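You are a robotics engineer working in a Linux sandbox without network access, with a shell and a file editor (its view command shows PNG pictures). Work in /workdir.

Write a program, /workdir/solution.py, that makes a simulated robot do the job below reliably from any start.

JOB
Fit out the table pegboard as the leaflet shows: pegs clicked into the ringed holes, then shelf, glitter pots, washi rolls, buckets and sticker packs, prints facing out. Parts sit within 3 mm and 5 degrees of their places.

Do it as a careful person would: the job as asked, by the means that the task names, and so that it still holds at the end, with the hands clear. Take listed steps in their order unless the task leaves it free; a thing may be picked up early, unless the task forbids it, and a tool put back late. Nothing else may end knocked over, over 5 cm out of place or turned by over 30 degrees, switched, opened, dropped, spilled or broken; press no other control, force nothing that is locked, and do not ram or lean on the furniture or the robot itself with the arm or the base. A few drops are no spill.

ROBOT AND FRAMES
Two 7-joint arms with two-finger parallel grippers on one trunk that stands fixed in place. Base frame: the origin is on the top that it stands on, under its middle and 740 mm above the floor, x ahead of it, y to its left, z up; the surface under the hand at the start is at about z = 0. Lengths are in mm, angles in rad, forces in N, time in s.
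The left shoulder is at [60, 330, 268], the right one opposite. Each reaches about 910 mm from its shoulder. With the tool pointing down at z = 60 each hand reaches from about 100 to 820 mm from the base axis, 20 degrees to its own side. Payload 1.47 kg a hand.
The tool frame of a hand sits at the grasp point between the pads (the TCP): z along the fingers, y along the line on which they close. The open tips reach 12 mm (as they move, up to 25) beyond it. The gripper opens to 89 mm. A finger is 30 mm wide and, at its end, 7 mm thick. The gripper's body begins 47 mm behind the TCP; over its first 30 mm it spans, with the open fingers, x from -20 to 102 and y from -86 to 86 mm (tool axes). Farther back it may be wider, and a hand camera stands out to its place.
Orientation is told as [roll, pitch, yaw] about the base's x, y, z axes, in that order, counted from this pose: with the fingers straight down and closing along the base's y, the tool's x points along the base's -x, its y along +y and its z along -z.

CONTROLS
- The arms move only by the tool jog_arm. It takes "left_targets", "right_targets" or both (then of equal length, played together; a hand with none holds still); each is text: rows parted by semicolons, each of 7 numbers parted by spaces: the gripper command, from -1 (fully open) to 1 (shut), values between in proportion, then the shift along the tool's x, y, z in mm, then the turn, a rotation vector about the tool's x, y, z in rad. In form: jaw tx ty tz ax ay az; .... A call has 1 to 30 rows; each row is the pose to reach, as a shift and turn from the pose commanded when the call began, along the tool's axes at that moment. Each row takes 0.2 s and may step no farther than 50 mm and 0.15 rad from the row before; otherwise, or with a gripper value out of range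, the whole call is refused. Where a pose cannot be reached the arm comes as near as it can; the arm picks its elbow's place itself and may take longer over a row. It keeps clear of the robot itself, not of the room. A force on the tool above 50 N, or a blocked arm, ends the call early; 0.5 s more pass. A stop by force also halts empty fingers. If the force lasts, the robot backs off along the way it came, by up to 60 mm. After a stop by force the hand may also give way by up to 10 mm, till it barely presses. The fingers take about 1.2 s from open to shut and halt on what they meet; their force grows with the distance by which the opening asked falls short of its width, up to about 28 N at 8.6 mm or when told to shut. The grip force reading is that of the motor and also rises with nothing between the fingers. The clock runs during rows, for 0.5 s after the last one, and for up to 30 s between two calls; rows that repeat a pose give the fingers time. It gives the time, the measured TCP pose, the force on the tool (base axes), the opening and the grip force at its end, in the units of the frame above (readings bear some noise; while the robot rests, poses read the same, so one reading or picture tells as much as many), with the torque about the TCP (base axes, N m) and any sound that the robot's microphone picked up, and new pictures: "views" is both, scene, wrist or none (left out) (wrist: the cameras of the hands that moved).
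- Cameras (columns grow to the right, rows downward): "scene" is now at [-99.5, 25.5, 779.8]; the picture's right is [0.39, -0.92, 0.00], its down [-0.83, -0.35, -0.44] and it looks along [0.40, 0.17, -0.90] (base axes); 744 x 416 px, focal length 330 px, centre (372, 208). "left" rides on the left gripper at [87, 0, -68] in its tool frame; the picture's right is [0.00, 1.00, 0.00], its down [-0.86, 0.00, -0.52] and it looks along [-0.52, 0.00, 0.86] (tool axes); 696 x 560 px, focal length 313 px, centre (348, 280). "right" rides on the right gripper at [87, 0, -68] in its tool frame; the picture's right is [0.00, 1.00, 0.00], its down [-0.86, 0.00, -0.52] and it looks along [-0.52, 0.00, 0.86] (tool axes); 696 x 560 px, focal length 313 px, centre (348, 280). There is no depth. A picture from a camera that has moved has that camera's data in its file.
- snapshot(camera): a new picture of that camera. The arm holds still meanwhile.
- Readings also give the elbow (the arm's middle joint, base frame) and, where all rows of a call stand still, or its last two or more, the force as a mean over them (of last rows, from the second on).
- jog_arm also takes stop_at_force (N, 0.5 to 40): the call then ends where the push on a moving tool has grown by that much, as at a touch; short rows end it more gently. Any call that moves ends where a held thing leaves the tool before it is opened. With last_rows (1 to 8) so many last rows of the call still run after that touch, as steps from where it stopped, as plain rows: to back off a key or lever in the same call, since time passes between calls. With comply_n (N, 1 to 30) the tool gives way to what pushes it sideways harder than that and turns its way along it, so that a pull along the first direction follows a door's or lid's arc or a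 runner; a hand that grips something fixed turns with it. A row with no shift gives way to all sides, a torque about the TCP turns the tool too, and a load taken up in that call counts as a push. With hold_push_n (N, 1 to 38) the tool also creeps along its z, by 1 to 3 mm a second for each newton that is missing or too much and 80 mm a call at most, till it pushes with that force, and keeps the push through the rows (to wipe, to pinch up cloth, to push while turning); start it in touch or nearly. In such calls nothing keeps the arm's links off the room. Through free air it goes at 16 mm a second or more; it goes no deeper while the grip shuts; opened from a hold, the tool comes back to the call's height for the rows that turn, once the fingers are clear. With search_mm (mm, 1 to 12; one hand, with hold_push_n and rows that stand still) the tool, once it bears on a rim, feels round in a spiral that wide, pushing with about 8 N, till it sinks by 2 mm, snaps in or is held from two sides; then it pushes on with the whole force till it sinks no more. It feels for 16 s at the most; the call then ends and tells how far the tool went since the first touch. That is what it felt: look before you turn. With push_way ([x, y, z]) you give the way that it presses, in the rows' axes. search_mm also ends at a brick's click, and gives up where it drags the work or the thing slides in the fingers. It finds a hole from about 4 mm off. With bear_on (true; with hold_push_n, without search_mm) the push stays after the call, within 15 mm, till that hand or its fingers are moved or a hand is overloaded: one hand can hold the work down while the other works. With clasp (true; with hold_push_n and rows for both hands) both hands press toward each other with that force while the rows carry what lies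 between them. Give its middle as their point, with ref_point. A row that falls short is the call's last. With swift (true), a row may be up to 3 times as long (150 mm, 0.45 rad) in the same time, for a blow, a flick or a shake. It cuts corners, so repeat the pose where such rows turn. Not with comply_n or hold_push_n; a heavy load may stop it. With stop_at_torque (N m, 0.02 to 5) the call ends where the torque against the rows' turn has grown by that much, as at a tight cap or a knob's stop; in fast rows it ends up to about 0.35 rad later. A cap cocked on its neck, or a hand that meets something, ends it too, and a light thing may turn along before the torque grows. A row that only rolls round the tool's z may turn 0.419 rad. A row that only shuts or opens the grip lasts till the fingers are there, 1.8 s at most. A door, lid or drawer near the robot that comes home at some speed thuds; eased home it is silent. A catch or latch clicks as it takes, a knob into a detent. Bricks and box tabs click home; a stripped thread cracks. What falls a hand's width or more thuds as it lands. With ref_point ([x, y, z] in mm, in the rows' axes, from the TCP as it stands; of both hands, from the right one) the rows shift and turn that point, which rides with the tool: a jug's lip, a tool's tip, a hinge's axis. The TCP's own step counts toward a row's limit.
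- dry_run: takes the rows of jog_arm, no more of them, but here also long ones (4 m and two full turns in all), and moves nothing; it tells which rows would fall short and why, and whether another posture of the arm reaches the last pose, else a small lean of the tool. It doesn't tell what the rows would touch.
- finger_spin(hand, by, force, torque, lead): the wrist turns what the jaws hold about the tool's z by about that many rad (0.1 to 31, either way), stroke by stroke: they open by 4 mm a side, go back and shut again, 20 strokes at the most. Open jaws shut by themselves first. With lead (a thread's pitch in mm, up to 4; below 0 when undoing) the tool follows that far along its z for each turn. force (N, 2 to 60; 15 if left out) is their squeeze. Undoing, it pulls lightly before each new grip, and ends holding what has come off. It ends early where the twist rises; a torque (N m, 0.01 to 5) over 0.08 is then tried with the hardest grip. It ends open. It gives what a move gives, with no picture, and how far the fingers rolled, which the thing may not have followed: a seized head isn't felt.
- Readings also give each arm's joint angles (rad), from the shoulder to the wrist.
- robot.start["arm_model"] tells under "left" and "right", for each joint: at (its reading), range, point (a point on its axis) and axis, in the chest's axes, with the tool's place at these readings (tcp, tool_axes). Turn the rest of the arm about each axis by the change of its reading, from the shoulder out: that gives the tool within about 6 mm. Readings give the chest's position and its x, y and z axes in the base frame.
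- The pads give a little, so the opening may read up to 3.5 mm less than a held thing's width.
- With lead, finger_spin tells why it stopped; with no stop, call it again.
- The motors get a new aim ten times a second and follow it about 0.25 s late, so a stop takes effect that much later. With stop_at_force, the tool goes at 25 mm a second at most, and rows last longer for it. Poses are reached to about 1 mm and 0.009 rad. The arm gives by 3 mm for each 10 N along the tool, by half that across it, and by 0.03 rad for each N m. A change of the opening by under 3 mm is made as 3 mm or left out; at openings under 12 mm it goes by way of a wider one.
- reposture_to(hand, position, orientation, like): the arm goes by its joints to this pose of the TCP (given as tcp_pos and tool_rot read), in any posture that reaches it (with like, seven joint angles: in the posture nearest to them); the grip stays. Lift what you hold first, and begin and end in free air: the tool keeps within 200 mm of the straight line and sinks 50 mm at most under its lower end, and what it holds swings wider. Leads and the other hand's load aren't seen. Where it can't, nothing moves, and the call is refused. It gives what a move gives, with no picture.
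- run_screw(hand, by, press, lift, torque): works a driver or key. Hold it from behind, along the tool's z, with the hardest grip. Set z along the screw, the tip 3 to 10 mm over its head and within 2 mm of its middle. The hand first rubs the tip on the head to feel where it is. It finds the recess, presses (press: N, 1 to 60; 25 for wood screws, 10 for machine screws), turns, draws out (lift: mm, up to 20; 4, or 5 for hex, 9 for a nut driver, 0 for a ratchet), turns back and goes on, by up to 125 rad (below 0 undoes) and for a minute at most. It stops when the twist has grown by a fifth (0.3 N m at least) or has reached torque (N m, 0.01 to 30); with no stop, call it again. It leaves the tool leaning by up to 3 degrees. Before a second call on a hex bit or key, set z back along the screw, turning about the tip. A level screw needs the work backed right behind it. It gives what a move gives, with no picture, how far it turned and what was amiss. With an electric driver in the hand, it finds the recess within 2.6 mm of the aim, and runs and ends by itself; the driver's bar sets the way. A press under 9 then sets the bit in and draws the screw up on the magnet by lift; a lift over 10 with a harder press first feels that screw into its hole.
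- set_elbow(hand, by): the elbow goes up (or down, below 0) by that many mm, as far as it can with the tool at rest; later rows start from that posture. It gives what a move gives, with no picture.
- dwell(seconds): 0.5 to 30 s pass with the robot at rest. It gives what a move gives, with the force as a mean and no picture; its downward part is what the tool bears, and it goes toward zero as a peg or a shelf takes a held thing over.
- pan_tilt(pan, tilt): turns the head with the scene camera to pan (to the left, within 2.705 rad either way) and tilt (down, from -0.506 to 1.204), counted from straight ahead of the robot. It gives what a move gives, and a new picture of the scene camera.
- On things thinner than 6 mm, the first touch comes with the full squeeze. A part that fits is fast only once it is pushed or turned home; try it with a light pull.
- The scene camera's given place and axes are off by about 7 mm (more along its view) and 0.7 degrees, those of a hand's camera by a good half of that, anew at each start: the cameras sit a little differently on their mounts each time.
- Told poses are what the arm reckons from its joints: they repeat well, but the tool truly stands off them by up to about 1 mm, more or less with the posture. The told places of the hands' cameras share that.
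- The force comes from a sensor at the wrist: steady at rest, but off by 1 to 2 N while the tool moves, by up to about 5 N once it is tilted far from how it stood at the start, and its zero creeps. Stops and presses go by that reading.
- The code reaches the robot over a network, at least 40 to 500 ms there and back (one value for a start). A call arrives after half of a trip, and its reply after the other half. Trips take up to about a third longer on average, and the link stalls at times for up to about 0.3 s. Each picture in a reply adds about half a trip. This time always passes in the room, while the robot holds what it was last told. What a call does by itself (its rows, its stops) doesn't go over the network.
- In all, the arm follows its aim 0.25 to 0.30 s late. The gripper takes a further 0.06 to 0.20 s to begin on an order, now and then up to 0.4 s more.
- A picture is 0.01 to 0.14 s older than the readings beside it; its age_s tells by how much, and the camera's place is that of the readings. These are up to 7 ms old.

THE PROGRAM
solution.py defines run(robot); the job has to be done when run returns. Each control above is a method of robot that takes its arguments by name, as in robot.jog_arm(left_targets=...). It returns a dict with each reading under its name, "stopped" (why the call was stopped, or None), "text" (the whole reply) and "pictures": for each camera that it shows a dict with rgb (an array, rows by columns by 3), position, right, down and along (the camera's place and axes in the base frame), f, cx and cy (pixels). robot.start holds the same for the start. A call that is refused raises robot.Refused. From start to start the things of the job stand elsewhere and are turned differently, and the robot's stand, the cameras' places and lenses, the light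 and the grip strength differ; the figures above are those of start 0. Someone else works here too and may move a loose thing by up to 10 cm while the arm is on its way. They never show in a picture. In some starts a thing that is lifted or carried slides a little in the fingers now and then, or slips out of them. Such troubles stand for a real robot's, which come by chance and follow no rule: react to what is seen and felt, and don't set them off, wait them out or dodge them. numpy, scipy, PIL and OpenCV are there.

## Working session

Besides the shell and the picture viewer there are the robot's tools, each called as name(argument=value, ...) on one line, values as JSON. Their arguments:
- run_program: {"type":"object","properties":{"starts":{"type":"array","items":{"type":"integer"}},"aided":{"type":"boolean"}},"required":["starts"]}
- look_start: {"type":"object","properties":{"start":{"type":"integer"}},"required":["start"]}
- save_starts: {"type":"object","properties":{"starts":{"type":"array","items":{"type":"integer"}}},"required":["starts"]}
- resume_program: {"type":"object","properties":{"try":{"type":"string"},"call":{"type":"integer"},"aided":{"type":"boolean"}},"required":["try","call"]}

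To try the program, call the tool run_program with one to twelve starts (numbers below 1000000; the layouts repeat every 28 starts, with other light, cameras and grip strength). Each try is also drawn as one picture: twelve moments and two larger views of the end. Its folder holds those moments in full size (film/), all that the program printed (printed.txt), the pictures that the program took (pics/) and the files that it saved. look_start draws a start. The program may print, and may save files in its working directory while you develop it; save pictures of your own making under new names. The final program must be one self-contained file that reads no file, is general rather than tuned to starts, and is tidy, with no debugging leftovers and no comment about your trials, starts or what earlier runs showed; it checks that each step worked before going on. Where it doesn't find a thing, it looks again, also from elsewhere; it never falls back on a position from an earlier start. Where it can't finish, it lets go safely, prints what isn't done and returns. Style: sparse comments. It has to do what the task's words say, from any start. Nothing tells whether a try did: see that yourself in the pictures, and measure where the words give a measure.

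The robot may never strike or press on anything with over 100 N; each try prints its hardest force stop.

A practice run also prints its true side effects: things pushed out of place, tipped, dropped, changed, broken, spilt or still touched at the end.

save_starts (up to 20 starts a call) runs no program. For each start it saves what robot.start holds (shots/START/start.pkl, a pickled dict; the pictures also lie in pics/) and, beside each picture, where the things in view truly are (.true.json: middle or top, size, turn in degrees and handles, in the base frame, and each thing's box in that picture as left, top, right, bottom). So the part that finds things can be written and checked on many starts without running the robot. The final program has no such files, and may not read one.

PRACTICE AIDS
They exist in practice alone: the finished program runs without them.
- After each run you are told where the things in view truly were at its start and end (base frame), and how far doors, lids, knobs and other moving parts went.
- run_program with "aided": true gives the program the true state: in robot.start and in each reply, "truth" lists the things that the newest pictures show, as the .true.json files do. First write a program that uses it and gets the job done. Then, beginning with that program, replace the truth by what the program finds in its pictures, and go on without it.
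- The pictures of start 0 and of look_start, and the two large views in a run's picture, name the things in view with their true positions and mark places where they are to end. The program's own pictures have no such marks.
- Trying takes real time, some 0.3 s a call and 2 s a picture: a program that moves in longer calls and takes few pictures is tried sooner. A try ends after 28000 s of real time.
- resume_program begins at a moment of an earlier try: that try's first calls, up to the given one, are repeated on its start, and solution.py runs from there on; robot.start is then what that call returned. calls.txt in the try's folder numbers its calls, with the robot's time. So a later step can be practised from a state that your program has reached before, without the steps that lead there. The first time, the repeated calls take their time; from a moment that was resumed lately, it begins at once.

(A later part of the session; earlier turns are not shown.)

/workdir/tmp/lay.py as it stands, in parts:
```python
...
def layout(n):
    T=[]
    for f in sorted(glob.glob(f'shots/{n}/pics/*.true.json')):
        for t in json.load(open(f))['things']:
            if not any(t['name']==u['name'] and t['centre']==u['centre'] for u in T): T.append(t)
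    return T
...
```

```bash
cd /workdir && cat parts/40_shapes.py parts/45_kinds.py
```

```text
# ---------------------------------------------------------------- shapes

def ring_of(count):
    angles = (np.arange(count) + 0.5) * 2 * np.pi / count
    return np.stack([np.cos(angles), np.sin(angles), 0 * angles], 1)


def columns(*parts):
    parts = [np.atleast_2d(np.array(p, float)) for p in parts]
    return np.hstack([np.broadcast_to(p, (max(map(len, parts)), p.shape[1])) for p in parts])


def rim(centre, radius, count, face=Z, wall=True):
    """Edge samples (point, tangent, the normals on either side) of a level circle."""
    out = ring_of(count)
    return columns(centre + radius * out, np.cross(Z, out), face, out if wall else face)


def edge(a, b, one, other, count):
    a, b = np.array(a, float), np.array(b, float)
    return columns(a + (b - a) * ((np.arange(count) + 0.5) / count)[:, None], unit(b - a), one, other)


def cuboid(size, centre=(0, 0, 0), spacing=8.0):
    half, axes, rows = np.array(size, float) / 2, np.eye(3), []
    for i, s, t in itertools.product(range(3), (1, -1), (1, -1)):
        one, other = s * axes[i - 1], t * axes[i - 2]
        middle = centre + (one + other) * half
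        rows.append(edge(middle - axes[i] * half, middle + axes[i] * half, one, other, int(size[i] / spacing + 0.5)))
    return np.vstack(rows)


def tube(centre, heights, radii):
    """Flank samples (point on the axis, axis, radius, slope) of an upright cylinder or cone."""
    heights, radii = np.array(heights, float), np.broadcast_to(radii, len(heights))
    slope = (radii[-1] - radii[0]) / (heights[-1] - heights[0])
    return columns(centre + heights[:, None] * Z, Z, radii[:, None], slope)


def wall(height, radius, count):
    return columns(height * Z + radius * ring_of(count), ring_of(count))


def moved(T, rows):
    rows = rows.reshape(len(rows), -1, 3) @ T[:3, :3].T
    rows[:, 0] += T[:3, 3]
    return rows.reshape(len(rows), -1)


class Shape:
    """How a kind of thing looks and how much room it takes, in its own frame."""

    def __init__(self, edges, patches, solids=(), tubes=()):
        self.edges = np.vstack(edges)
        self.tubes = np.vstack([np.zeros((0, 8)), *tubes])
        self.patches = patches
        self.solids = list(solids)

    def outline(self, eyes):
        """Points and tangents of the outline as seen from each eye, and which of them face it."""
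        eyes = eyes[:, None]
        point, tangent, one, other = np.split(self.edges, 4, 1)
        sight = unit(eyes - point)
        facing = [np.maximum((sight * one).sum(2), (sight * other).sum(2)) > 0.08]
        points, tangents = [np.broadcast_to(point, sight.shape)], [np.broadcast_to(tangent, sight.shape)]
        centre, axis, radius, slope = np.split(self.tubes, [3, 6, 7], 1)
        along = ((eyes - centre) * axis).sum(2, keepdims=True)
        across = eyes - centre - along * axis
        cosine = (radius + slope * along) / (norm(across, axis=2, keepdims=True) + 1e-9)
        for s in (1, -1):
            out = cosine * unit(across) + s * np.sqrt(np.clip(1 - cosine ** 2, 0, 1)) * np.cross(axis, unit(across))
            points.append(centre + radius * out)
            tangents.append(axis + slope * out)
            facing.append(abs(cosine[..., 0]) < 0.8)
        return np.concatenate(points, 1), np.concatenate(tangents, 1), np.concatenate(facing, 1)

    def at(self, pose):
        return [(pose @ T, half, is_round) for T, half, is_round in self.solids]

    def balls(self):
        rows = []
        for T, half, is_round in self.solids:
            radius = np.clip(half.min(), 5, 15)
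            inner = np.maximum(half - radius, 0)
            grid = np.array(list(itertools.product(*(np.linspace(-h, h, int(np.ceil(h / radius)) + 1) for h in inner))))
            if is_round:
                grid[:, :2] *= np.minimum(1, inner[0] / (norm(grid[:, :2], axis=1, keepdims=True) + 1e-9))
            rows.append(columns(apply(T, grid), radius * 1.2))
        return np.vstack(rows)


# The board's frame sits on its face at the middle hole of the lowest row: x into it, y left, z up.
PITCH, LOWEST_ROW = 70.0, 100.0
RINGED = [(0, 0), (1, 0), (2, 0), (4, 1), (6, 1), (0, 2), (2, 2), (4, 3), (6, 3)]
OUT_OF_BOARD = frame((0, 0, 0), -X, Z)


def hole(column, row):
    return np.array([0.0, (3 - column) * PITCH, row * PITCH])


def board_shape():
    edges, patches = [], {"teal": [], "dark": [], "yellow": [], "white": []}
    for place in itertools.product(range(7), range(4)):
        T = shift(hole(*place)) @ OUT_OF_BOARD
        edges.append(moved(T, rim(0 * Z, 11.2 if place in RINGED else 6.15, 12, wall=False)))
        if place in RINGED:
            patches["teal"].append(moved(T, columns(8.7 * ring_of(4), Z)))
        else:
            patches["dark"].append(moved(T, columns(0 * Z, Z)))
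        patches["yellow" if place[1] % 2 else "white"].append(moved(T, columns(26 * ring_of(4), Z)))
    solids = [box(shift((150, 0, 77.5)), (303, 526, 357))] + [box(shift((14, s * 252, -94)), (150, 34, 13)) for s in (1, -1)]
    return Shape(edges, {name: np.vstack(rows) for name, rows in patches.items()}, solids)


BOARD = board_shape()
BACK_WALL = box(shift((460, 0, 400)), (600, 4000, 2000))
LEAFLET = box(shift((-72, -525, -100)) @ turn(Y * 30 * DEG) @ shift((100, 0, 165)), (204, 470, 350))
CLOTHES = box(shift((-330, -900, -100)), (520, 860, 110))



Grasp = namedtuple("Grasp", "pose width gape cost")
DOWN = frame((0, 0, 0), -Z, X)
ON_SIDE, OVER = turn(Y * np.pi / 2), turn(X * np.pi)


def spins(count):
    return np.array([turn(Z * 2 * np.pi * k / count) for k in range(count)])


def grasps(points, tilts, bite, width, gape, cost=0.0, turns=(0, 180), axes=np.eye(4)):
    """The tool comes down the z of axes, tilted about the line on which it closes; its tips pass each point by bite."""
    tip = np.interp(width, [40, 58, 75], [FINGERTIP, 22, 17.5])
    return [Grasp(shift(p) @ axes @ turn(Z * a * DEG) @ turn(Y * t * DEG) @ DOWN @ shift((bite - tip) * Z), width, gape, cost)
            for p, t, a in itertools.product(points, tilts, turns)]


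def both(*values):
    return [s * v for v in values for s in (1, -1)]


def resting(height, pose=np.eye(4), yaws=1, period=360):
    return [turn(Z * k * period / yaws * DEG) @ shift(height * Z) @ pose for k in range(yaws)]


class Kind(Shape):
    """A shape that can be handled: its grasps, its like poses, the ways it can rest and its way onto the board."""

    def __init__(self, edges, patches, solids, tubes=(), **handling):
        super().__init__(edges, patches, solids, tubes)
        self.load = self.balls()
        self.grasps, self.twins, self.rests, self.falls, self.entry, self.lift = (
            handling[key] for key in ("grasps", "twins", "rests", "falls", "entry", "lift"))


def points_on(xs, ys, zs, normal):
    return columns(np.array(list(itertools.product(xs, ys, zs)), float), normal)


def rectangle(length, width, height, count):
    corners = [(a * length / 2, b * width / 2, height) for a, b in ((1, 1), (-1, 1), (-1, -1), (1, -1))]
    return np.vstack([edge(corners[i - 1], corners[i], Z, Z, count) for i in range(4)])


def handle(count):
    angles = np.linspace(0.2, np.pi - 0.2, count)
    centres = np.stack([28 * np.cos(angles), 0 * angles, 10 + 36.5 * np.sin(angles)], 1)
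    return columns(centres, unit(np.stack([-28 * np.sin(angles), 0 * angles, 36.5 * np.cos(angles)], 1)), 1.5, 0)


TRAY_FLOOR, TRAY_INSIDE = 6.0, np.array([135.0, 125.0])
TRAY = Shape([rectangle(270, 250, 12.5, 16), rectangle(278, 258, 12.5, 8)],
             {"grey": points_on((-122, -60, 0, 60, 122), (-112, -55, 0, 55, 112), [TRAY_FLOOR], Z),
              "bare": np.vstack([points_on(both(149), (-90, 0, 90), [0], Z), points_on((-90, 0, 90), both(139), [0], Z)])},
             [box(shift((x, 0, 6)), (5, 259, 13.5)) for x in both(137)] + [box(shift((0, y, 6)), (279, 5, 13.5)) for y in both(127)])
SOCKETS = points_on((-45, 0, 45), (-45, 0, 45), [0], Z)[:, :3]
BLOCK = Shape([rectangle(120, 120, 17, 14)],
              {"wood": points_on(both(22, 55), both(22, 55), [17], Z),
               "grey": np.vstack([points_on(both(68), (-30, 0, 30), [17], Z), points_on((-30, 0, 30), both(68), [17], Z)])},
              [box(shift(8.5 * Z), (120, 120, 18))])

PEG = Kind(
    [rim(s * 42.5 * Z, 5.5, 8, s * Z) for s in (1, -1)],
    {"own": np.vstack([wall(h, 6, 6) for h in (-36, -18, 0, 18, 36)])},
    [drum(np.eye(4), 12, 85)], [tube(0 * Z, np.linspace(-38, 38, 16), 6)],
    grasps=grasps([22.5 * Z], both(25), 17, 12, 28, 0, [0]) + grasps([22.5 * Z], both(15, 35), 17, 12, 28, 0.3, [0]),
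    twins=spins(24), rests=[], falls=resting(6, ON_SIDE, 24, 180) + resting(42.5),
    entry=[(-34, 0, 0)], lift=95)

POT = Kind(
    [rim(22 * Z, 15, 24), rim(-22 * Z, 15, 16, -Z)],
    {"own": np.vstack([columns(s * 22 * Z + 9 * ring_of(5), s * Z) for s in (1, -1)] + [wall(h, 15, 8) for h in (-10, 12)])},
    [drum(np.eye(4), 30, 44)], [tube(0 * Z, np.linspace(-18, 18, 7), 15)],
    grasps=grasps([9 * Z], both(35), 10, 30, 43, 0, [0]) + grasps([9 * Z], both(22, 50), 10, 30, 43, 0.3, [0]),
    twins=spins(24), rests=resting(22), falls=resting(15, ON_SIDE, 18, 180),
    entry=[(-25, 0, 30), (0, 0, 15)], lift=60)

ROLL = Kind(
    [rim(s * 7.5 * Z, r, n, s * Z, r > 20) for s in (1, -1) for r, n in ((22, 24), (16.3, 16), (14.5, 16))],
    {"own": np.vstack([columns(s * 7.5 * Z + 19.3 * ring_of(10), s * Z) for s in (1, -1)] + [wall(0, 22, 10)]),
     "core": np.vstack([columns(s * 7.5 * Z + 15.4 * ring_of(12), s * Z) for s in (1, -1)])},
    [drum(np.eye(4), 44, 15)], [tube(0 * Z, (-3, 3), 22)],
    grasps=grasps([0 * Z], [0], 4.5, 44, 56, 0, [0]) + grasps([0 * Z], both(12), 3, 44, 56, 0.1, [0])
    + grasps([0 * Z], both(24), 1, 44, 56, 0.8, [0]),
    twins=np.vstack([spins(24), OVER @ spins(24)]), rests=resting(7.5), falls=resting(22, ON_SIDE, 12, 180),
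    entry=[(-48, 0, 8.5), (0, 0, 6)], lift=55)

BUCKET = Kind(
    [rim(10 * Z, 25.5, 28, wall=False), rim(-48 * Z, 20, 16, -Z)],
    {"own": np.vstack([wall(h, r, 10) for h, r in ((-32, 21.5), (-15, 23), (2, 24.7))])},
    [drum(shift(-19 * Z), 51, 58), box(shift(29 * Z), (59, 5, 38))], [tube(0 * Z, np.linspace(-42, 4, 8), np.linspace(20.5, 25, 8)), handle(15)],
    grasps=[g._replace(cost=abs(a) / 40 + abs(abs(t) - 55) / 40) for a in (0, *both(15, 30, 45)) for t in both(40, 55, 68)
            for g in grasps([-12 * Z], [t], 11, 48, 70, 0, [90 + a])],
    twins=spins(2), rests=resting(48, yaws=12, period=180), falls=[],
    entry=[(-50, 0, 12), (0, 0, 12)], lift=60)

PACK = Kind(
    [cuboid((62, 4, 95), spacing=6)] + [moved(shift((0, s * 2, 33)) @ turn(-X * s * np.pi / 2), rim(0 * Z, 8.5, 12, wall=False)) for s in (1, -1)],
    {"own": np.vstack([points_on(both(16, 27), [2 * s], (42, 34, 26), s * Y) for s in (1, -1)]
                      + [points_on(both(28.5), [2 * s], (10, -10), s * Y) for s in (1, -1)])},
    [box(np.eye(4), (62, 4, 95))],
    grasps=grasps([(x, 0, 39.5) for x in both(24)], [0], 7, 4, 18) + grasps([(x, 0, 39.5) for x in both(24)], both(12), 6, 4, 18, 0.3),
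    twins=spins(1), rests=[T for lean in (0, 7) for T in resting(47.5, turn(X * lean * DEG), 36)], falls=[],
    entry=[(-55, 0, 2.5), (0, 0, 2.5)], lift=45)

SHELF = Kind(
    [cuboid((190, 54, 15), (0, 0, 4))] + [rim((x, 0, 11.5), 16, 20, wall=False) for x in (-60, 0, 60)],
    {"own": np.vstack([points_on(both(30, 86), (-19, 0, 19), [11.5], Z), points_on((-60, 0, 60), both(22), [11.5], Z)]
                      + [points_on(both(20, 55, 85), [27 * s], [4], s * Y) for s in (1, -1)])},
    [box(shift(4 * Z), (190, 54, 15))] + [box(shift((x, 0, -7.5)), (10, 54, 8)) for x in both(83)],
    grasps=grasps([(x, 0, 4) for x in both(42)], [0, *both(18, 34)], 4.5, 54, 70, turns=[0, 180])
    + [g._replace(cost=abs(t) / 50 + abs(x) / 60) for x in (0, *both(25)) for t in (0, *both(18, 36, 52))
       for g in grasps([(x, 16, 4)], [t], 11, 15, 34, axes=turn(-X * np.pi / 2))],
    twins=spins(2), rests=resting(11.5, yaws=24, period=180), falls=[],
    entry=[(-60, 0, 16), (0, 0, 14)], lift=60)
```

```bash
cd /workdir && cat parts/50_sight.py parts/60_eyes.py
```

```text
# ---------------------------------------------------------------- seeing

# hue and its tolerance in degrees, saturation range, brightness range (white is 1)
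COLOURS = {
    "white": (0, 360, 0.0, 0.25, 0.55, 9), "dark": (0, 360, 0.0, 1.1, 0.0, 0.5), "yellow": (48, 14, 0.5, 1.1, 0.4, 9),
    "teal": (165, 30, 0.3, 1.1, 0.12, 9), "grey": (0, 360, 0.0, 0.45, 0.0, 0.6), "bare": (45, 45, 0.0, 0.7, 0.55, 9),
    "wood": (32, 10, 0.25, 0.7, 0.45, 9), "core": (0, 360, 0.0, 0.35, 0.6, 9), "gold": (38, 12, 0.72, 1.1, 0.3, 9),
    "pink": (338, 16, 0.25, 1.1, 0.3, 9), "blue": (218, 20, 0.5, 1.1, 0.2, 9), "black": (0, 360, 0.0, 1.1, 0.0, 0.2),
    "red": (2, 14, 0.45, 1.1, 0.15, 9),
}
CELL = 4


def within(value, low, high, soft):
    return np.clip(np.minimum(value - low, high - value) / soft + 1, 0, 1)


def sample(image, uv):
    flat = (uv.reshape(-1, 2) - 0.5).astype(np.float32)
    flat = np.vstack([flat, np.zeros((-len(flat) % 1024 + 1024, 2), np.float32)]).reshape(-1, 1024, 2)
    values = cv2.remap(image, flat, None, cv2.INTER_LINEAR, borderMode=cv2.BORDER_REPLICATE)
    return values.reshape((-1,) + image.shape[2:])[:uv.size // 2].reshape(uv.shape[:-1] + image.shape[2:])


class View:
    """One picture with the pose of its camera, and what of it the robot hides."""

    def __init__(self, picture, camera, mount, white, body):
        self.camera = camera
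        self.told = frame(picture["position"], picture["along"], np.array(picture["right"], float))
        self.pose = self.told @ mount
        self.f, self.centre = picture["f"], np.array([picture["cx"], picture["cy"]], float)
        self.rgb = np.asarray(picture["rgb"])[..., :3]
        self.size = np.array(self.rgb.shape[1::-1])
        smooth = cv2.GaussianBlur(self.rgb.astype(np.float32), (0, 0), 0.7)
        self.slopes = [cv2.Sobel(smooth, cv2.CV_32F, i, 1 - i, ksize=3, scale=0.125) for i in (1, 0)]
        self.level = cv2.GaussianBlur(smooth.max(2), (0, 0), 2.0) + 30
        gx, gy = (g / self.level[..., None] for g in self.slopes)
        xx, xy, yy = (cv2.GaussianBlur((a * b).sum(2), (0, 0), 0.8) for a, b in ((gx, gx), (gx, gy), (gy, gy)))
        self.grain = np.dstack([xx - yy, 2 * xy]) / (xx + yy + 0.03 ** 2)[..., None]
        self.balance(white)
        self.body_depth = self.depth_of(placed(inv(self.pose), body))
        if camera in HANDS:
            self.body_depth[int(0.89 * len(self.body_depth)):] = 0

    def balance(self, white=None):
        smooth = cv2.GaussianBlur(self.rgb.astype(np.float32), (0, 0), 0.8)
        if white is None:
            least = smooth.min(2)
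            white = np.median(smooth[(least > np.percentile(least, 75)) & (least <= np.percentile(least, 92))], 0)
        self.hsv = cv2.cvtColor(smooth / np.float32(white), cv2.COLOR_RGB2HSV)
        self.tints = {}

    def depth_of(self, balls):
        u, v = np.meshgrid(*(np.arange(CELL / 2, n + CELL, CELL) for n in self.size))
        rays = unit(np.dstack([(u - self.centre[0]) / self.f, (v - self.centre[1]) / self.f, np.ones_like(u)])).astype(np.float32)
        balls = balls[(balls[:, 2] > -balls[:, 3] / 2) & (norm(balls[:, :3], axis=1) > balls[:, 3] + 22)].astype(np.float32)
        along = rays @ balls[:, :3].T
        hit = ((balls[:, :3] ** 2).sum(1) - along ** 2 < (balls[:, 3] + 1.5) ** 2) & (along > 0)
        return np.where(hit, along - 25, 1e4).min(2, initial=1e4)

    def tint(self, name):
        if name not in self.tints:
            hue, spread, pale, deep, dim, bright = COLOURS[name]
            h, s, v = np.moveaxis(self.hsv, 2, 0)
            self.tints[name] = (within(wrap(h - hue, 360), -spread, spread, 8) * within(s, pale, deep, 0.1)
                                * within(v, dim, bright, 0.1)).astype(np.float32)
        return self.tints[name]

    def pixels(self, points):
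        return self.centre + self.f * points[..., :2] / np.maximum(points[..., 2:], 1)

    def shows(self, points, uv):
        """Whether points (camera frame) are in the picture and not behind the robot."""
        cell = (np.clip(uv, 0, self.size - 1) / CELL).astype(int)
        inside = (uv > 4).all(-1) & (uv < self.size - 4).all(-1) & (points[..., 2] > 20)
        return inside & (norm(points, axis=-1) < self.body_depth[cell[..., 1], cell[..., 0]])

    def sees(self, points):
        points = apply(inv(self.pose), points)
        return self.shows(points, self.pixels(points))

    def covered(self, points, solids):
        """Whether solids lie between points (base frame) and the camera."""
        if not solids or not len(points):
            return np.zeros(len(points), bool)
        to_eye = self.pose[:3, 3] - points
        along = np.minimum(np.r_[np.arange(6, 120, 5), np.arange(120, 330, 14)], norm(to_eye, axis=1)[:, None] - 25)
        rays = points[:, None] + unit(to_eye)[:, None] * along[..., None]
        return clearance(np.dstack([rays, 0 * along]), solids) < 0

    def trace(self, shape, T):
        """The outline of a shape at poses T (camera frame): its points, pixels, normals and what is in sight."""
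        local, tangents, facing = shape.outline(-np.einsum("nji,nj->ni", T[:, :3, :3], T[:, :3, 3]))
        points = apply(T, local)
        uv = self.pixels(points)
        way = unit(self.pixels(points + tangents @ np.swapaxes(T[:, :3, :3], 1, 2)) - uv)
        return local, points, uv, way[..., ::-1] * (1, -1), facing & self.shows(points, uv)

    def outline_match(self, shape, poses, hidden=None):
        _, _, uv, normal, seen = self.trace(shape, inv(self.pose) @ poses)
        seen = seen if hidden is None else seen & ~hidden
        grain = sample(self.grain, uv)
        match = grain[..., 0] * (normal[..., 0] ** 2 - normal[..., 1] ** 2) + 2 * grain[..., 1] * normal.prod(-1)
        return (np.maximum(match, 0) ** 2 * seen).sum(1) / seen.shape[1], seen.mean(1)

    def colour_match(self, shape, colour, poses):
        T, total, weight = inv(self.pose) @ poses, 0, 0
        for name, rows in shape.patches.items():
            points = apply(T, rows[:, :3])
            uv = self.pixels(points)
            seen = self.shows(points, uv) & ((rows[:, 3:] @ np.swapaxes(T[:, :3, :3], 1, 2) * unit(points)).sum(2) < -0.25)
            total = total + (sample(self.tint(colour if name == "own" else name), uv) * seen).mean(1)
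            weight = weight + seen.mean(1)
        return total / len(shape.patches), weight / len(shape.patches)

    def edge_offsets(self, uv, normal, reach):
        """How far along each normal the likeliest edge lies (pixels), and how clear it is."""
        steps = np.linspace(-1, 1, 21)
        way = normal[..., ::-1] * (1, -1)
        at = uv[:, None, None] + (normal * reach[:, None])[:, None, None] * steps[:, None, None] + way[:, None, None] * [[-1.3], [0], [1.3]]
        slope = sum(sample(g, at).mean(2) * normal[:, i, None, None] for i, g in enumerate(self.slopes))
        slope = norm(slope, axis=2)
        strength = slope / sample(self.level, uv)[:, None]
        strength = strength / (strength + 0.03)
        peaks = (slope[:, 1:-1] >= slope[:, :-2]) & (slope[:, 1:-1] > slope[:, 2:])
        merit = peaks * strength[:, 1:-1] ** 2 * np.exp(-steps[1:-1] ** 2)
        n, k = np.arange(len(uv)), merit.argmax(1) + 1
        before, top, after = slope[n, k - 1], slope[n, k], slope[n, k + 1]
        fraction = np.clip(0.5 * (before - after) / (before - 2 * top + after - 1e-9), -0.5, 0.5)
        return (steps[k] + fraction * 0.1) * reach, strength[n, k] ** 2 * peaks.any(1)


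def nudge(x):
    return shift(x[:3]) @ turn(x[3:])


def adjust(sights, sigma, reaches, solids=(), guesses=()):
    """Values x, spread by sigma about zero, that lay outlines on edges.

    A sight is (view, shape, x -> pose in the camera); guesses are poses at which to seek the first edges.
    """
    sigma = np.array(sigma, float)
    x, hidden = np.zeros(len(sigma)), {}
    for reach in reaches:
        rows = []
        for n, (view, shape, place) in enumerate(sights):
            T = place(x * sigma)
            local, points, uv, normal, seen = (v[0] for v in view.trace(shape, (guesses[n] if guesses else T)[None]))
            if n not in hidden:
                hidden[n] = view.covered(apply(view.pose, points), solids)
            local, points, uv, normal = (v[seen & ~hidden[n]] for v in (local, points, uv, normal))
            if len(uv) < 4:
                continue
            span = np.maximum(reach * view.f / points[:, 2], 2.0)
            offset, clear = view.edge_offsets(uv, normal, span)
            here = view.pixels(apply(T, local))
            slopes = [((view.pixels(apply(place((x + d) * sigma), local)) - here) * normal).sum(1) * 100 for d in np.eye(len(x)) / 100]
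            rows.append(np.column_stack([offset + ((uv - here) * normal).sum(1), clear * min(1, 120 / len(uv)), span, *slopes]))
        if not rows:
            break
        rows = np.vstack(rows)
        offset, clear, span, J = *rows[:, :3].T, rows[:, 3:]
        step = 0 * x
        for scale in (100, 1, 0.5) if guesses else (0.6, 0.4, 0.3, 0.25):
            weight = clear / (1 + ((offset - J @ step) / (scale * span)) ** 2) ** 2
            step = np.linalg.solve(J.T * weight @ J + np.eye(len(x)), J.T * weight @ offset - x)
        x, guesses = x + step, ()
    return x * sigma


def fit(shape, pose, views, sigma, axes=np.eye(4), reaches=(5, 3, 1.5, 0.8, 0.8), solids=()):
    """The pose near the given one that suits the views best; sigma is its spread along and about the given axes."""
    pivot = shift(pose[:3, 3] - axes[:3, 3]) @ axes

    def changed(x):
        return pivot @ nudge(x) @ inv(pivot) @ pose

    sights = [(view, shape, lambda x, view=view: inv(view.pose) @ changed(x)) for view in views]
    return changed(adjust(sights, sigma, reaches, solids))


def likeness(shape, colour, poses, views, outline=True, solids=None):
    """How well a thing at each pose explains the views: by its colours, and by its outline."""
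    sums = np.zeros((2, 2, len(poses)))
    for view in views:
        for i in range(0, len(poses), 4000):
            some = poses[i:i + 4000]
            sums[0, :, i:i + 4000] += view.colour_match(shape, colour, some)
            if outline:
                hidden = None
                if solids:
                    hidden = view.covered(apply(view.pose, view.trace(shape, inv(view.pose) @ some)[1][0]), solids)
                sums[1, :, i:i + 4000] += view.outline_match(shape, some, hidden)
    return sums[:, 0] / (sums[:, 1] + 0.04)


def jitter(poses, sigma, copies, random, axes=np.eye(4)):
    poses = np.repeat(poses, copies, 0)
    noise = random.normal(0, 1, (len(poses), 6)) * sigma
    noise[::copies] = 0
    poses[:, :3, 3] += noise[:, :3] @ axes[:3, :3].T
    poses[:, :3, :3] = Rotation.from_rotvec(noise[:, 3:] @ axes[:3, :3].T).as_matrix() @ poses[:, :3, :3]
    return poses


def locate(shape, colour, seeds, views, sigma, axes=np.eye(4), solids=(), count=3):
    """The likeliest poses near any of the seeds, as (likeness, pose), best first."""
    random, sigma = np.random.default_rng(0), np.array(sigma, float)
    poses = seeds[np.argsort(-likeness(shape, colour, seeds, views, False)[0])[:900]]
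    for keep, scale in ((150, 0.6), (60, 0.3), (200, 0)):
        poses = poses[np.argsort(-likeness(shape, colour, poses, views).prod(0))[:keep]]
        if scale:
            poses = jitter(poses, sigma * scale, 6, random, axes)
    found = []
    while len(poses) and len(found) < count:
        pose = fit(shape, poses[0], views, sigma, axes, (3, 2, 1.2, 0.8, 0.8), solids)
        found.append((float(np.sqrt(likeness(shape, colour, pose[None], views, True, solids).prod())), pose))
        apart = norm(apply(poses, shape.edges[::7, :3]).mean(1) - apply(poses[0], shape.edges[::7, :3]).mean(0), axis=1)
        poses = poses[apart > 8]
    return sorted(found, key=lambda f: -f[0])


def spread_over(xs, ys, zs, yaws, rest=np.eye(4)):
    grid = np.array(list(itertools.product(xs, ys, zs)), float).reshape(-1, 3)
    poses = np.tile(np.array([turn(Z * yaw) @ rest for yaw in yaws]), (len(grid), 1, 1))
    poses[:, :3, 3] += np.repeat(grid, len(yaws), 0)
    return poses



# ---------------------------------------------------------------- looking

SIGHT_TILT = turn(-X * 12 * DEG)
BOARD_SPREAD = np.array([8, 8, 4, 0.002, 0.002, 0.05])


def towards(azimuth, elevation):
    return heading(azimuth * DEG) * np.cos(elevation * DEG) + Z * np.sin(elevation * DEG)


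class Eyes:
    """Takes pictures, and knows the board and how the hands' cameras truly sit."""

    def __init__(self, rig):
        self.rig = rig
        self.mount = dict.fromkeys(("scene", *HANDS), np.eye(4))
        self.white = dict.fromkeys(("scene", *HANDS))
        self.told = {}
        for hand in HANDS:
            picture = rig.now["pictures"][hand]
            self.told[hand] = inv(rig.tool(hand)) @ frame(picture["position"], picture["along"], np.array(picture["right"], float))
        self.board = None

    def view(self, camera, picture=None):
        picture = picture or self.rig.call("snapshot", camera=camera)["pictures"][camera]
        body = np.vstack([self.rig.body(hand, balls=hand_balls(self.rig.opening(hand))) for hand in HANDS])
        return View(picture, camera, self.mount[camera], self.white[camera], body)

    def aim(self, hand, target, eyes, costs=0.0, rolls=range(0, 360, 45)):
        """The easiest move that shows the target to the hand's camera from one of the given places."""
        paths, prices = [], []
        for eye, cost in zip(eyes, np.zeros(len(eyes)) + costs):
            upright = frame(eye, target - eye, np.cross(target - eye, Z + 0.01 * X))
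            for roll in rolls:
                paths.append([upright @ turn(Z * roll * DEG) @ SIGHT_TILT @ inv(self.told[hand])])
                prices.append(cost)
        return self.rig.choose(hand, paths, np.array(prices), self.rig.tool_balls(hand), 25)

    def look(self, move):
        if move is None:
            raise Trouble("no place to look from")
        self.rig.travel(move.hand, move.first, move.path[0])
        self.rig.settle(move.hand, move.path[0], 2.0)
        return self.view(move.hand)

    def put_board(self, pose):
        self.board = pose
        self.rig.solids["board"] = BOARD.at(pose)
        self.rig.solids["surroundings"] = [(pose @ T, half, False) for T, half, _ in (BACK_WALL, LEAFLET, CLOTHES)]

    def find_board(self):
        seeds = spread_over(np.arange(440, 700, 8), np.arange(-400, 600, 8), [LOWEST_ROW], np.array([-8, 0, 8]) * DEG)
        picture = self.rig.now["pictures"]["scene"]
        for pan in (0.0, 0.4, -0.4, None):
            likely, pose = locate(BOARD, None, seeds, [self.view("scene", picture)], BOARD_SPREAD, count=1)[0]
            if likely > 0.33:
                pose[2, 3] = LOWEST_ROW
                return self.put_board(pose)
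            if pan is None:
                raise Trouble("the pegboard was not found")
            picture = self.rig.call("pan_tilt", pan=pan, tilt=1.0)["pictures"]["scene"]

    def board_views(self, hand):
        """Three pictures of the board from unlike poses, each with the board's pose in it."""
        target = apply(self.board, hole(3, 1.4))
        target[1] += np.clip(SHOULDER[hand][1] - target[1], -90, 90)
        found = []
        for azimuth, elevation, rolls in ((215, 25, (-70, -90)), (180, 40, (0, 180)), (145, 25, (70, 90)), (180, 25, (0, 45, -45)), (180, 55, (0, 180))):
            options = list(itertools.product((0, 15, -15, 30, -30, 50, -50), (0, 15, 30), (260, 330, 420)))
            eyes = [target + towards(azimuth + a, elevation + e) * d for a, e, d in options]
            costs = [abs(a) / 15 + e / 20 + (d - 260) / 100 for a, e, d in options]
            try:
                view = self.look(self.aim(hand, target, eyes, costs, rolls))
            except Trouble:
                continue
            seeds = self.board @ spread_over(np.arange(-28, 29, 4), np.arange(-28, 29, 4), (-6, 0, 6), [0])
            likely, pose = locate(BOARD, None, seeds, [view], (4, 4, 4, 0.01, 0.01, 0.02), count=1)[0]
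            if likely > 0.4:
                found.append((view, pose))
            if len(found) == 3:
                break
        if len(found) < 2:
            raise Trouble(f"the {hand} camera does not see the pegboard")
        return found

    def calibrate(self, found):
        """Fits the board's pose and the cameras' mounts to all pictures of its holes."""
        start = shift(np.median([pose[:3, 3] for _, pose in found], 0) * (1, 1, 0) + LOWEST_ROW * Z)
        start = start @ turn(Z * np.median([rotvec_of(pose)[2] for _, pose in found]))
        views = [view for view, _ in found]

        def mount(x, hand):
            return nudge(x[6:12] if hand == "left" else x[12:])

        sigma = np.r_[8, 8, 0.7, 0.001, 0.001, 0.02, np.tile([4, 4, 4, 0.01, 0.01, 0.01], 2)]
        sights = [(view, BOARD, lambda x, view=view: inv(view.told @ mount(x, view.camera)) @ start @ nudge(x[:6])) for view in views]
        x = adjust(sights, sigma, (2, 1.5, 1, 0.8, 0.8), guesses=[inv(view.pose) @ pose for view, pose in found])
        self.put_board(start @ nudge(x[:6]))
        for view in views:
            self.mount[view.camera] = mount(x, view.camera)
            view.pose = view.told @ self.mount[view.camera]
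        spots = apply(self.board, BOARD.patches["white"][:, :3])
        for hand in {view.camera for view in views}:
            shades = [sample(v.rgb, v.pixels(apply(inv(v.pose), spots[v.sees(spots)]))) for v in views if v.camera == hand]
            self.white[hand] = np.median(np.vstack(shades), 0)
        for view in views:
            view.balance(self.white[view.camera])
        return views
```

```bash
cd /workdir && cat dev/common.py dev/e4.py tmp/dbg.py tmp/lay.py
```

```text
# ================= dev helpers
import time as _time, pickle as _pickle
np.set_printoptions(suppress=True, precision=2, linewidth=170)
def truth(rig, name, near=None):
    ts = [t for t in rig.truths if name in t['name']]
    return ts if near is None else min(ts, key=lambda t: norm(np.array(t['centre']) - near))
_call = Rig.call
def _logged(self, control, **a):
    try:
        r = _call(self, control, **a)
    except Trouble as e:
        print('   !!', e); raise
    if 'truth' in r and r['truth']:
        self.truths = r['truth']['things'] if isinstance(r['truth'], dict) else r['truth']
    self.calls = getattr(self, 'calls', 0) + 1
    h = a.get('hand') or ('left' if 'left_targets' in a else 'right' if 'right_targets' in a else None)
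    if h and VERBOSE:
        extra = {k: v for k, v in r.items() if k not in self.robot.start and k not in ('truth', 'pictures') and 'allow a turn' not in k}
        dq = np.round(abs(self.joints(h) - a['like']).max(), 2) if 'like' in a else ''
        print(f"   #{self.calls} {r['time']:.0f}s {control[:4]} {h[0]} {r[h+'_tcp_pos']} F{r[h+'_contact_force']} w{r[h+'_opening']} g{r[h+'_grasp_force']} {dq} {r['stopped'] or ''} {extra or ''}")
    return r
Rig.call = _logged
VERBOSE = True
SHOTS=[]
_view=Eyes.view
def _kept(self,camera,picture=None):
    v=_view(self,camera,picture); r=self.rig
    v.n=len(SHOTS)
    SHOTS.append(dict(camera=camera,told=v.told,f=v.f,centre=v.centre,jpg=cv2.imencode('.png',v.rgb)[1],now={k:x for k,x in r.now.items() if k not in('pictures','truth','text')},truth=getattr(r,'truths',None),call=getattr(r,'calls',0),tag=TAG[0]))
    return v
TAG=['']
Eyes.view=_kept
def dump(eyes,**more): _pickle.dump(dict(shots=SHOTS,mount=eyes.mount,white=eyes.white,board=eyes.board,told=eyes.told,**more),open('shots.pkl','wb'))
def run(robot):
    global VERBOSE; VERBOSE=False
    rig=Rig(robot); eyes=Eyes(rig)
    eyes.find_board()
    rig.solids['unknown']=[box(shift((400,0,0)),(500,3000,210))]
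    b=eyes.board[:3,3]; found=[]
    def T(): return rig.now['time']
    try:
        for h in HANDS: rig.park(h)
        print('parked',T())
        for h in HANDS:
            TAG[0]='board'; found+=eyes.board_views(h); print(h,len(found),T())
            s=SIDE[h]; TAG[0]='table'
            for t in ((b[0]-210,b[1]+s*300,20),(b[0]-400,b[1]+s*330,10),(b[0]-390,b[1]+s*150,10)):
                t=np.array(t,float)
                es=[t+towards(a,e)*330 for e in (85,70,55) for a in range(0,360,60)]
                try: eyes.look(eyes.aim(h,t,es,[(85-e)/30 for e in (85,70,55) for a in range(0,360,60)]))
                except Trouble as e: print(e)
            print(T()); rig.park(h)
        eyes.calibrate(found)
        print(eyes.board[:3,3],rotvec_of(eyes.board)/DEG,[(eyes.mount[h][:3,3],rotvec_of(eyes.mount[h])/DEG) for h in HANDS],eyes.white)
        print([round(float(np.sqrt(likeness(BOARD,None,eyes.board[None],[v]).prod())),2) for v,_ in found])
    finally: dump(eyes)
import sys,json,pickle,time; sys.path.insert(0,'.'); sys.path.insert(0,'tmp')
from solution import *
from PIL import Image
np.set_printoptions(suppress=True,precision=2,linewidth=170)
def body_of(now):
    class R: start=now
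    r=Rig(R); return np.vstack([r.body(h) for h in HANDS])
def draw(view,items,mask=True,sc=1):
    im=cv2.resize(view.rgb.copy(),None,fx=sc,fy=sc,interpolation=cv2.INTER_CUBIC)
    if mask:
        m=cv2.resize((view.body_depth<9000).astype(np.uint8),None,fx=CELL*sc,fy=CELL*sc,interpolation=cv2.INTER_NEAREST)
        cv2.drawContours(im,cv2.findContours(m,cv2.RETR_LIST,cv2.CHAIN_APPROX_NONE)[0],-1,(0,160,255),1)
    for shape,T,*c in items:
        _,_,uv,n,seen=(v[0] for v in view.trace(shape,(inv(view.pose)@T)[None]))
        for p in uv[seen]: cv2.circle(im,tuple(((p*sc-.5)*16).astype(int).tolist()),14,c[0] if c else (255,0,255),-1,cv2.LINE_AA,4)
    return im
def sheet(ims,cols,out='tmp/m0.png',sc=1):
    h=max(i.shape[0] for i in ims);w=max(i.shape[1] for i in ims);M=np.zeros((h*-(-len(ims)//cols),w*cols,3),np.uint8)
    for k,i in enumerate(ims): M[h*(k//cols):h*(k//cols)+i.shape[0],w*(k%cols):w*(k%cols)+i.shape[1]]=i
    Image.fromarray(cv2.resize(M,None,fx=sc,fy=sc,interpolation=cv2.INTER_AREA)).save(out)
def load_run(d):
    D=pickle.load(open(d+'/shots.pkl','rb'))
    def view(i):
        s=D['shots'][i];T=s['told']
        p=dict(position=T[:3,3],along=T[:3,2],right=T[:3,0],f=s['f'],cx=s['centre'][0],cy=s['centre'][1],rgb=cv2.imdecode(s['jpg'],1))
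        return View(p,s['camera'],D['mount'][s['camera']],D['white'][s['camera']],body_of(s['now']))
    D['view']=view;return D
def kind_of(t):
    n=t['name']
    k=PEG if 'peg' in n else POT if 'glitter' in n else ROLL if 'roll' in n else BUCKET if 'bucket' in n else PACK if 'pack' in n else SHELF
    c={'beech':'wood','pot':'wood','star':'black','dot':'white'}.get(n.split()[0],n.split()[0])
    T=shift(np.array(t['centre'],float)-(0,0,.5 if k in(PEG,ROLL) else 0))@turn(Z*t['yaw']*DEG)
    if k is PACK: T=T@turn(-X*t['tilt']*DEG)
    return k,c,T
import json,glob,numpy as np
def layout(n):
    T=[]
    for f in sorted(glob.glob(f'shots/{n}/pics/*.true.json')):
        for t in json.load(open(f))['things']:
            if not any(t['name']==u['name'] and t['centre']==u['centre'] for u in T): T.append(t)
    return T
if __name__=='__main__':
    for n in range(28):
        T=layout(n); g=lambda s:[t for t in T if s in t['name']]
        pk=np.mean([t['centre'] for t in g('pack')],0); pg=np.array([t['centre'] for t in g('peg')])
        f=lambda ts,yaw=False:' '.join('%d,%d'%(t['centre'][0],t['centre'][1])+('/%d'%t['yaw'] if yaw else '')+('t' if t['foot_top_z'][0]>3 else '') for t in ts)
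        print(n,'pegs',len(pg),pg.mean(0)[:2].round().astype(int).tolist(),int(g('peg')[0]['yaw']),'rack',pk[:2].round().astype(int).tolist(),int(g('pack')[0]['yaw']),'| sh',f(g('shelf'),1),'| pots',f(g('glitter')),'| rolls',f(g('roll')),'| bk',f(g('bucket'),1))
```

```bash
cd /workdir && python3 tmp/lay.py; python3 - <<'E'
import sys; sys.path.insert(0,'tmp')
from lay import layout
for t in layout(0): print(t)
E
ls runs; ls runs/012_start2
```

```text
0 pegs 5 [390, 459] 82 rack [445, -140] -90 | sh 266,529/-96 | pots 403,341t 329,371t 390,299t | rolls 64,-211 248,-98t 140,-7 | bk 349,-174/39t 370,-44/90t
1 pegs 5 [378, 454] 90 rack [445, -140] -90 | sh 216,476/-168 | pots 499,265 335,325t 443,350t | rolls 181,-233 109,-118 265,-127t | bk 326,-236/-68t 358,-91/-54t
2 pegs 6 [377, 234] 90 rack [445, -340] -90 | sh 202,104/20 | pots 450,115t 310,237t 390,114t | rolls 280,-360t 153,-228 | bk 366,-443/167t 345,-242/26t
3 pegs 5 [374, 437] 95 rack [448, -124] -89 | sh 235,444/102 | pots 461,315t 336,272t 388,281t | rolls 146,-213 184,-54 255,-206t | bk 370,-221/32t 387,-23/41t
4 pegs 5 [346, 121] 107 rack [445, -440] -90 | sh 231,47/-123 | pots 451,47t 354,-34t 400,3t | rolls 286,-449t 161,-401 174,-517 | bk 382,-466/40t 384,-365/70t
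5 pegs 5 [361, 481] 93 rack [445, -140] -90 | sh 240,512/114 | pots 445,385t 326,349t 385,353t | rolls 257,-218t 109,-201 259,-70t | bk 312,-143/-166t 395,-49/92t
6 pegs 5 [380, 244] 85 rack [450, -343] -88 | sh 163,162/10 | pots 439,131t 325,159t 319,214t | rolls 161,-210 263,-286t 185,-287 | bk 373,-445/145t 385,-301/13t
7 pegs 6 [316, 172] 94 rack [395, -390] -90 | sh 197,257/76 | pots 395,58t 281,24t 248,85t | rolls 212,-397t 187,-290t | bk 326,-407/123t 288,-308/71t
8 pegs 5 [368, 538] 94 rack [445, -40] -90 | sh 236,535/-81 | pots 449,399t 393,381t 304,456t | rolls 243,-2t 129,-116 80,97 | bk 367,-92/134t 347,58/-41t
9 pegs 5 [345, 676] 101 rack [445, 60] -90 | sh 159,617/-36 | pots 301,605t 367,535t 445,529t | rolls 289,95t 111,133 101,16 | bk 377,49/101t 378,138/-33t
10 pegs 5 [388, 569] 86 rack [445, -40] -90 | sh 232,624/-64 | pots 458,436t 306,486t 398,439t | rolls 136,-160 237,42t 124,59 | bk 386,-106/-152t 350,31/-23t
11 pegs 5 [357, 543] 103 rack [445, -40] -90 | sh 193,515/27 | pots 441,460t 355,407t 402,421t | rolls 257,-118t 99,-57 127,67 | bk 325,-92/-177t 360,-19/-95t
12 pegs 5 [360, 458] 79 rack [445, -140] -90 | sh 216,356/82 | pots 413,342t 299,469t 497,260 | rolls 80,-157 260,-106t 110,-49 | bk 347,-158/150t 357,-59/151t
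13 pegs 5 [382, 554] 90 rack [442, -40] -90 | sh 169,464/-27 | pots 458,424t 306,426t 386,412t | rolls 182,26 110,-19 257,-40t | bk 322,-97/93t 313,58/136t
14 pegs 5 [341, 433] 96 rack [445, -190] -90 | sh 204,292/-105 | pots 438,282t 315,281t 419,344t | rolls 266,-293t 232,-181t 85,-235 | bk 361,-233/115t 342,-88/-76t
15 pegs 5 [378, 554] 90 rack [445, -40] -90 | sh 253,557/98 | pots 459,400t 307,415t 380,457t | rolls 129,3 277,3t 133,-116 | bk 348,-116/-109t 371,3/29t
16 pegs 5 [380, 481] 84 rack [451, -128] -89 | sh 229,492/-151 | pots 436,321t 309,349t 383,351t | rolls 86,-198 156,-79 252,-221t | bk 399,-113/90t 360,-31/-62t
17 pegs 5 [378, 654] 90 rack [445, 60] -90 | sh 82,502/63 | pots 377,552t 500,651 304,584t | rolls 115,141 159,73 264,-40t | bk 382,-30/2t 356,100/-113t
18 pegs 6 [321, 170] 78 rack [395, -390] -90 | sh 158,67/-10 | pots 367,38t 253,152t 304,64t | rolls 208,-398t 207,-312t | bk 332,-434/130t 315,-302/-12t
19 pegs 5 [322, 685] 93 rack [401, 130] -90 | sh 143,607/56 | pots 401,583t 288,576t 347,557t | rolls 62,140 209,166t 92,210 | bk 329,38/165t 279,219/-72t
20 pegs 5 [377, 178] 84 rack [411, -436] -107 | sh 201,172/-45 | pots 440,42t 322,37t 339,83t | rolls 208,-455t 127,-455 223,-351t | bk 344,-452/-82t 330,-307/71t
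21 pegs 5 [372, 328] 72 rack [445, -240] -90 | sh 237,340/69t | pots 406,163t 330,376t 308,327t | rolls 278,-145t 66,-133 248,-221t | bk 362,-324/45t 357,-192/141t
22 pegs 5 [275, 680] 105 rack [396, 116] -90 | sh 94,565/56 | pots 383,575t 268,526t 328,589t | rolls 61,210 208,193t 108,11 | bk 328,65/28t 292,147/-179t
23 pegs 5 [368, 623] 87 rack [450, 71] -91 | sh 175,558/37 | pots 311,670t 330,473t 386,511t | rolls 133,85 134,193 272,-19t | bk 395,53/71t 358,171/70t
24 pegs 5 [300, 681] 87 rack [395, 110] -90 | sh 106,686/128 | pots 371,513t 260,573t 300,517t | rolls 99,215 219,137t 25,131 | bk 279,20/-160t 291,212/109t
25 pegs 5 [337, 462] 87 rack [395, -140] -90 | sh 187,509/137 | pots 409,330t 279,347t 349,332t | rolls 92,-44 197,-43t 218,-209t | bk 292,-195/-90t 305,-65/-81t
26 pegs 5 [372, 346] 90 rack [450, -238] -90 | sh 211,182/-165 | pots 406,197t 320,339t 346,206t | rolls 74,-182 263,-162t 177,-130 | bk 368,-268/83t 348,-184/-90t
27 pegs 5 [369, 241] 100 rack [445, -340] -90 | sh 263,167/-80t | pots 468,127t 324,159t 421,136t | rolls 126,-249 275,-252t 232,-365t | bk 326,-361/-165t 342,-285/-90t
{'name': 'pot shelf', 'centre': [266.0, 529.0, 15.0], 'size': [190.0, 54.0, 23.0], 'yaw': -96.0, 'tilt': 2, 'foot_top_z': [1.0, 29.0], 'box': [377, 137, 495, 182]}
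{'name': 'gold glitter pot', 'centre': [403.0, 341.0, 28.0], 'size': [30.0, 30.0, 44.0], 'yaw': -8.0, 'tilt': 0, 'foot_top_z': [6.0, 50.0], 'box': [318, 224, 336, 247]}
{'name': 'pink glitter pot', 'centre': [329.0, 371.0, 28.0], 'size': [30.0, 30.0, 44.0], 'yaw': 72.0, 'tilt': 0, 'foot_top_z': [6.0, 50.0], 'box': [334, 186, 351, 209]}
{'name': 'blue glitter pot', 'centre': [390.0, 299.0, 28.0], 'size': [30.0, 30.0, 44.0], 'yaw': -10.0, 'tilt': 0, 'foot_top_z': [6.0, 50.0], 'box': [295, 218, 314, 241]}
{'name': 'black dotted washi roll', 'centre': [64.0, -211.0, 8.0], 'size': [44.0, 44.0, 15.0], 'yaw': 40.0, 'tilt': 0, 'foot_top_z': [0.0, 15.0]}
{'name': 'pink dotted washi roll', 'centre': [248.0, -98.0, 14.0], 'size': [44.0, 44.0, 15.0], 'yaw': 157.0, 'tilt': 0, 'foot_top_z': [6.0, 21.0], 'box': [51, 132, 86, 161]}
{'name': 'teal dotted washi roll', 'centre': [140.0, -7.0, 8.0], 'size': [44.0, 44.0, 15.0], 'yaw': 154.0, 'tilt': 0, 'foot_top_z': [0.0, 15.0], 'box': [80, 53, 117, 88]}
{'name': 'teal mini bucket', 'centre': [349.0, -174.0, 54.0], 'size': [59.0, 51.0, 96.0], 'yaw': 39.0, 'tilt': 0, 'foot_top_z': [6.0, 102.0], 'box': [3, 192, 69, 227]}
{'name': 'red mini bucket', 'centre': [370.0, -44.0, 54.0], 'size': [59.0, 51.0, 96.0], 'yaw': 90.0, 'tilt': 0, 'foot_top_z': [6.0, 102.0], 'box': [87, 203, 140, 239]}
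{'name': 'star sticker pack', 'centre': [445.0, -195.0, 53.0], 'size': [62.0, 4.0, 95.0], 'yaw': -90.0, 'tilt': 7, 'foot_top_z': [6.0, 101.0], 'box': [13, 248, 81, 275]}
{'name': 'dot sticker pack', 'centre': [445.0, -85.0, 53.0], 'size': [62.0, 4.0, 95.0], 'yaw': -90.0, 'tilt': 7, 'foot_top_z': [6.0, 101.0], 'box': [73, 249, 134, 275]}
{'name': 'beech peg', 'centre': [377.0, 497.0, 49.0], 'size': [12.0, 12.0, 85.0], 'yaw': 82.0, 'tilt': 0, 'foot_top_z': [6.0, 91.0], 'box': [406, 219, 419, 239]}
{'name': 'beech peg', 'centre': [371.0, 452.0, 49.0], 'size': [12.0, 12.0, 85.0], 'yaw': 82.0, 'tilt': 0, 'foot_top_z': [6.0, 91.0], 'box': [383, 216, 393, 236]}
{'name': 'beech peg', 'centre': [365.0, 408.0, 49.0], 'size': [12.0, 12.0, 85.0], 'yaw': 82.0, 'tilt': 0, 'foot_top_z': [6.0, 91.0], 'box': [359, 213, 367, 233]}
{'name': 'beech peg', 'centre': [421.0, 491.0, 49.0], 'size': [12.0, 12.0, 85.0], 'yaw': 82.0, 'tilt': 0, 'foot_top_z': [6.0, 91.0], 'box': [401, 241, 413, 262]}
{'name': 'beech peg', 'centre': [416.0, 446.0, 49.0], 'size': [12.0, 12.0, 85.0], 'yaw': 82.0, 'tilt': 0, 'foot_top_z': [6.0, 91.0], 'box': [378, 238, 388, 259]}
002_start1
004_start0
005_start0
006_start0
007_start0
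008_start0
009_start0
010_start0
011_start0
012_start19
012_start2
calls.txt
film
film.png
pics
printed.txt
shots.pkl
solution.py
```

View /workdir/start0/pics/000_scene.png

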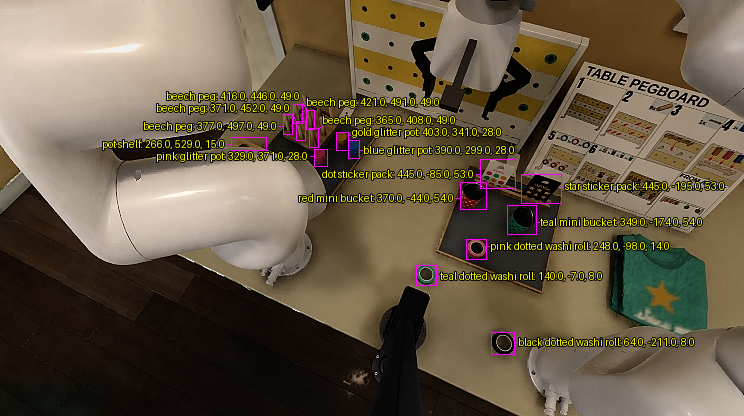

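```bash
cd /workdir && ls runs/006_start0/pics | head -60; ls tmp; cat runs/012_start19/printed.txt | tail -30
```

```text
000_left.json
000_left.png
000_right.json
000_right.png
000_scene.json
000_scene.png
008_left.json
008_left.png
010_left.json
010_left.png
012_left.json
012_left.png
015_left.json
015_left.png
016_right.json
016_right.png
018_left.json
018_left.png
020_left.json
020_left.png
025_right.json
025_right.png
027_right.json
027_right.png
028_right.json
028_right.png
029_right.json
029_right.png
031_right.json
031_right.png
032_right.json
032_right.png
038_right.json
038_right.png
042_right.json
042_right.png
046_right.json
046_right.png
049_right.json
049_right.png
051_right.json
051_right.png
052_right.json
052_right.png
a.png
b.png
ba0.py
base0.py
cam.py
crop.py
d0.npy
dbg.py
g.py
k.py
kin0.py
lay.py
m0.png
m1.png
m2.png
m3.png
mo.py
mont.py
t.py
parked 20.5
left 3 50.0
60.9
   !! reposture_to was refused: it found no way there; nothing moved
   !! reposture_to was refused: it found no way there; nothing moved
   !! reposture_to was refused: it found no way there; nothing moved
right 6 114.8
the right arm did not get through (None)
the right arm did not get through (None)
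128.6
[525.77 380.07 100.24] [-0.01 -0.02  0.1 ] [(array([ 2.87,  3.34, -1.29]), array([ 0.08,  0.22, -0.13])), (array([-3.  , -0.51,  4.23]), array([-0.05, -0.18, -0.07]))] {'scene': None, 'left': array([168.5, 148. , 114. ]), 'right': array([170., 155., 123.])}
[0.88, 0.91, 0.86, 0.87, 0.89, 0.86]
```

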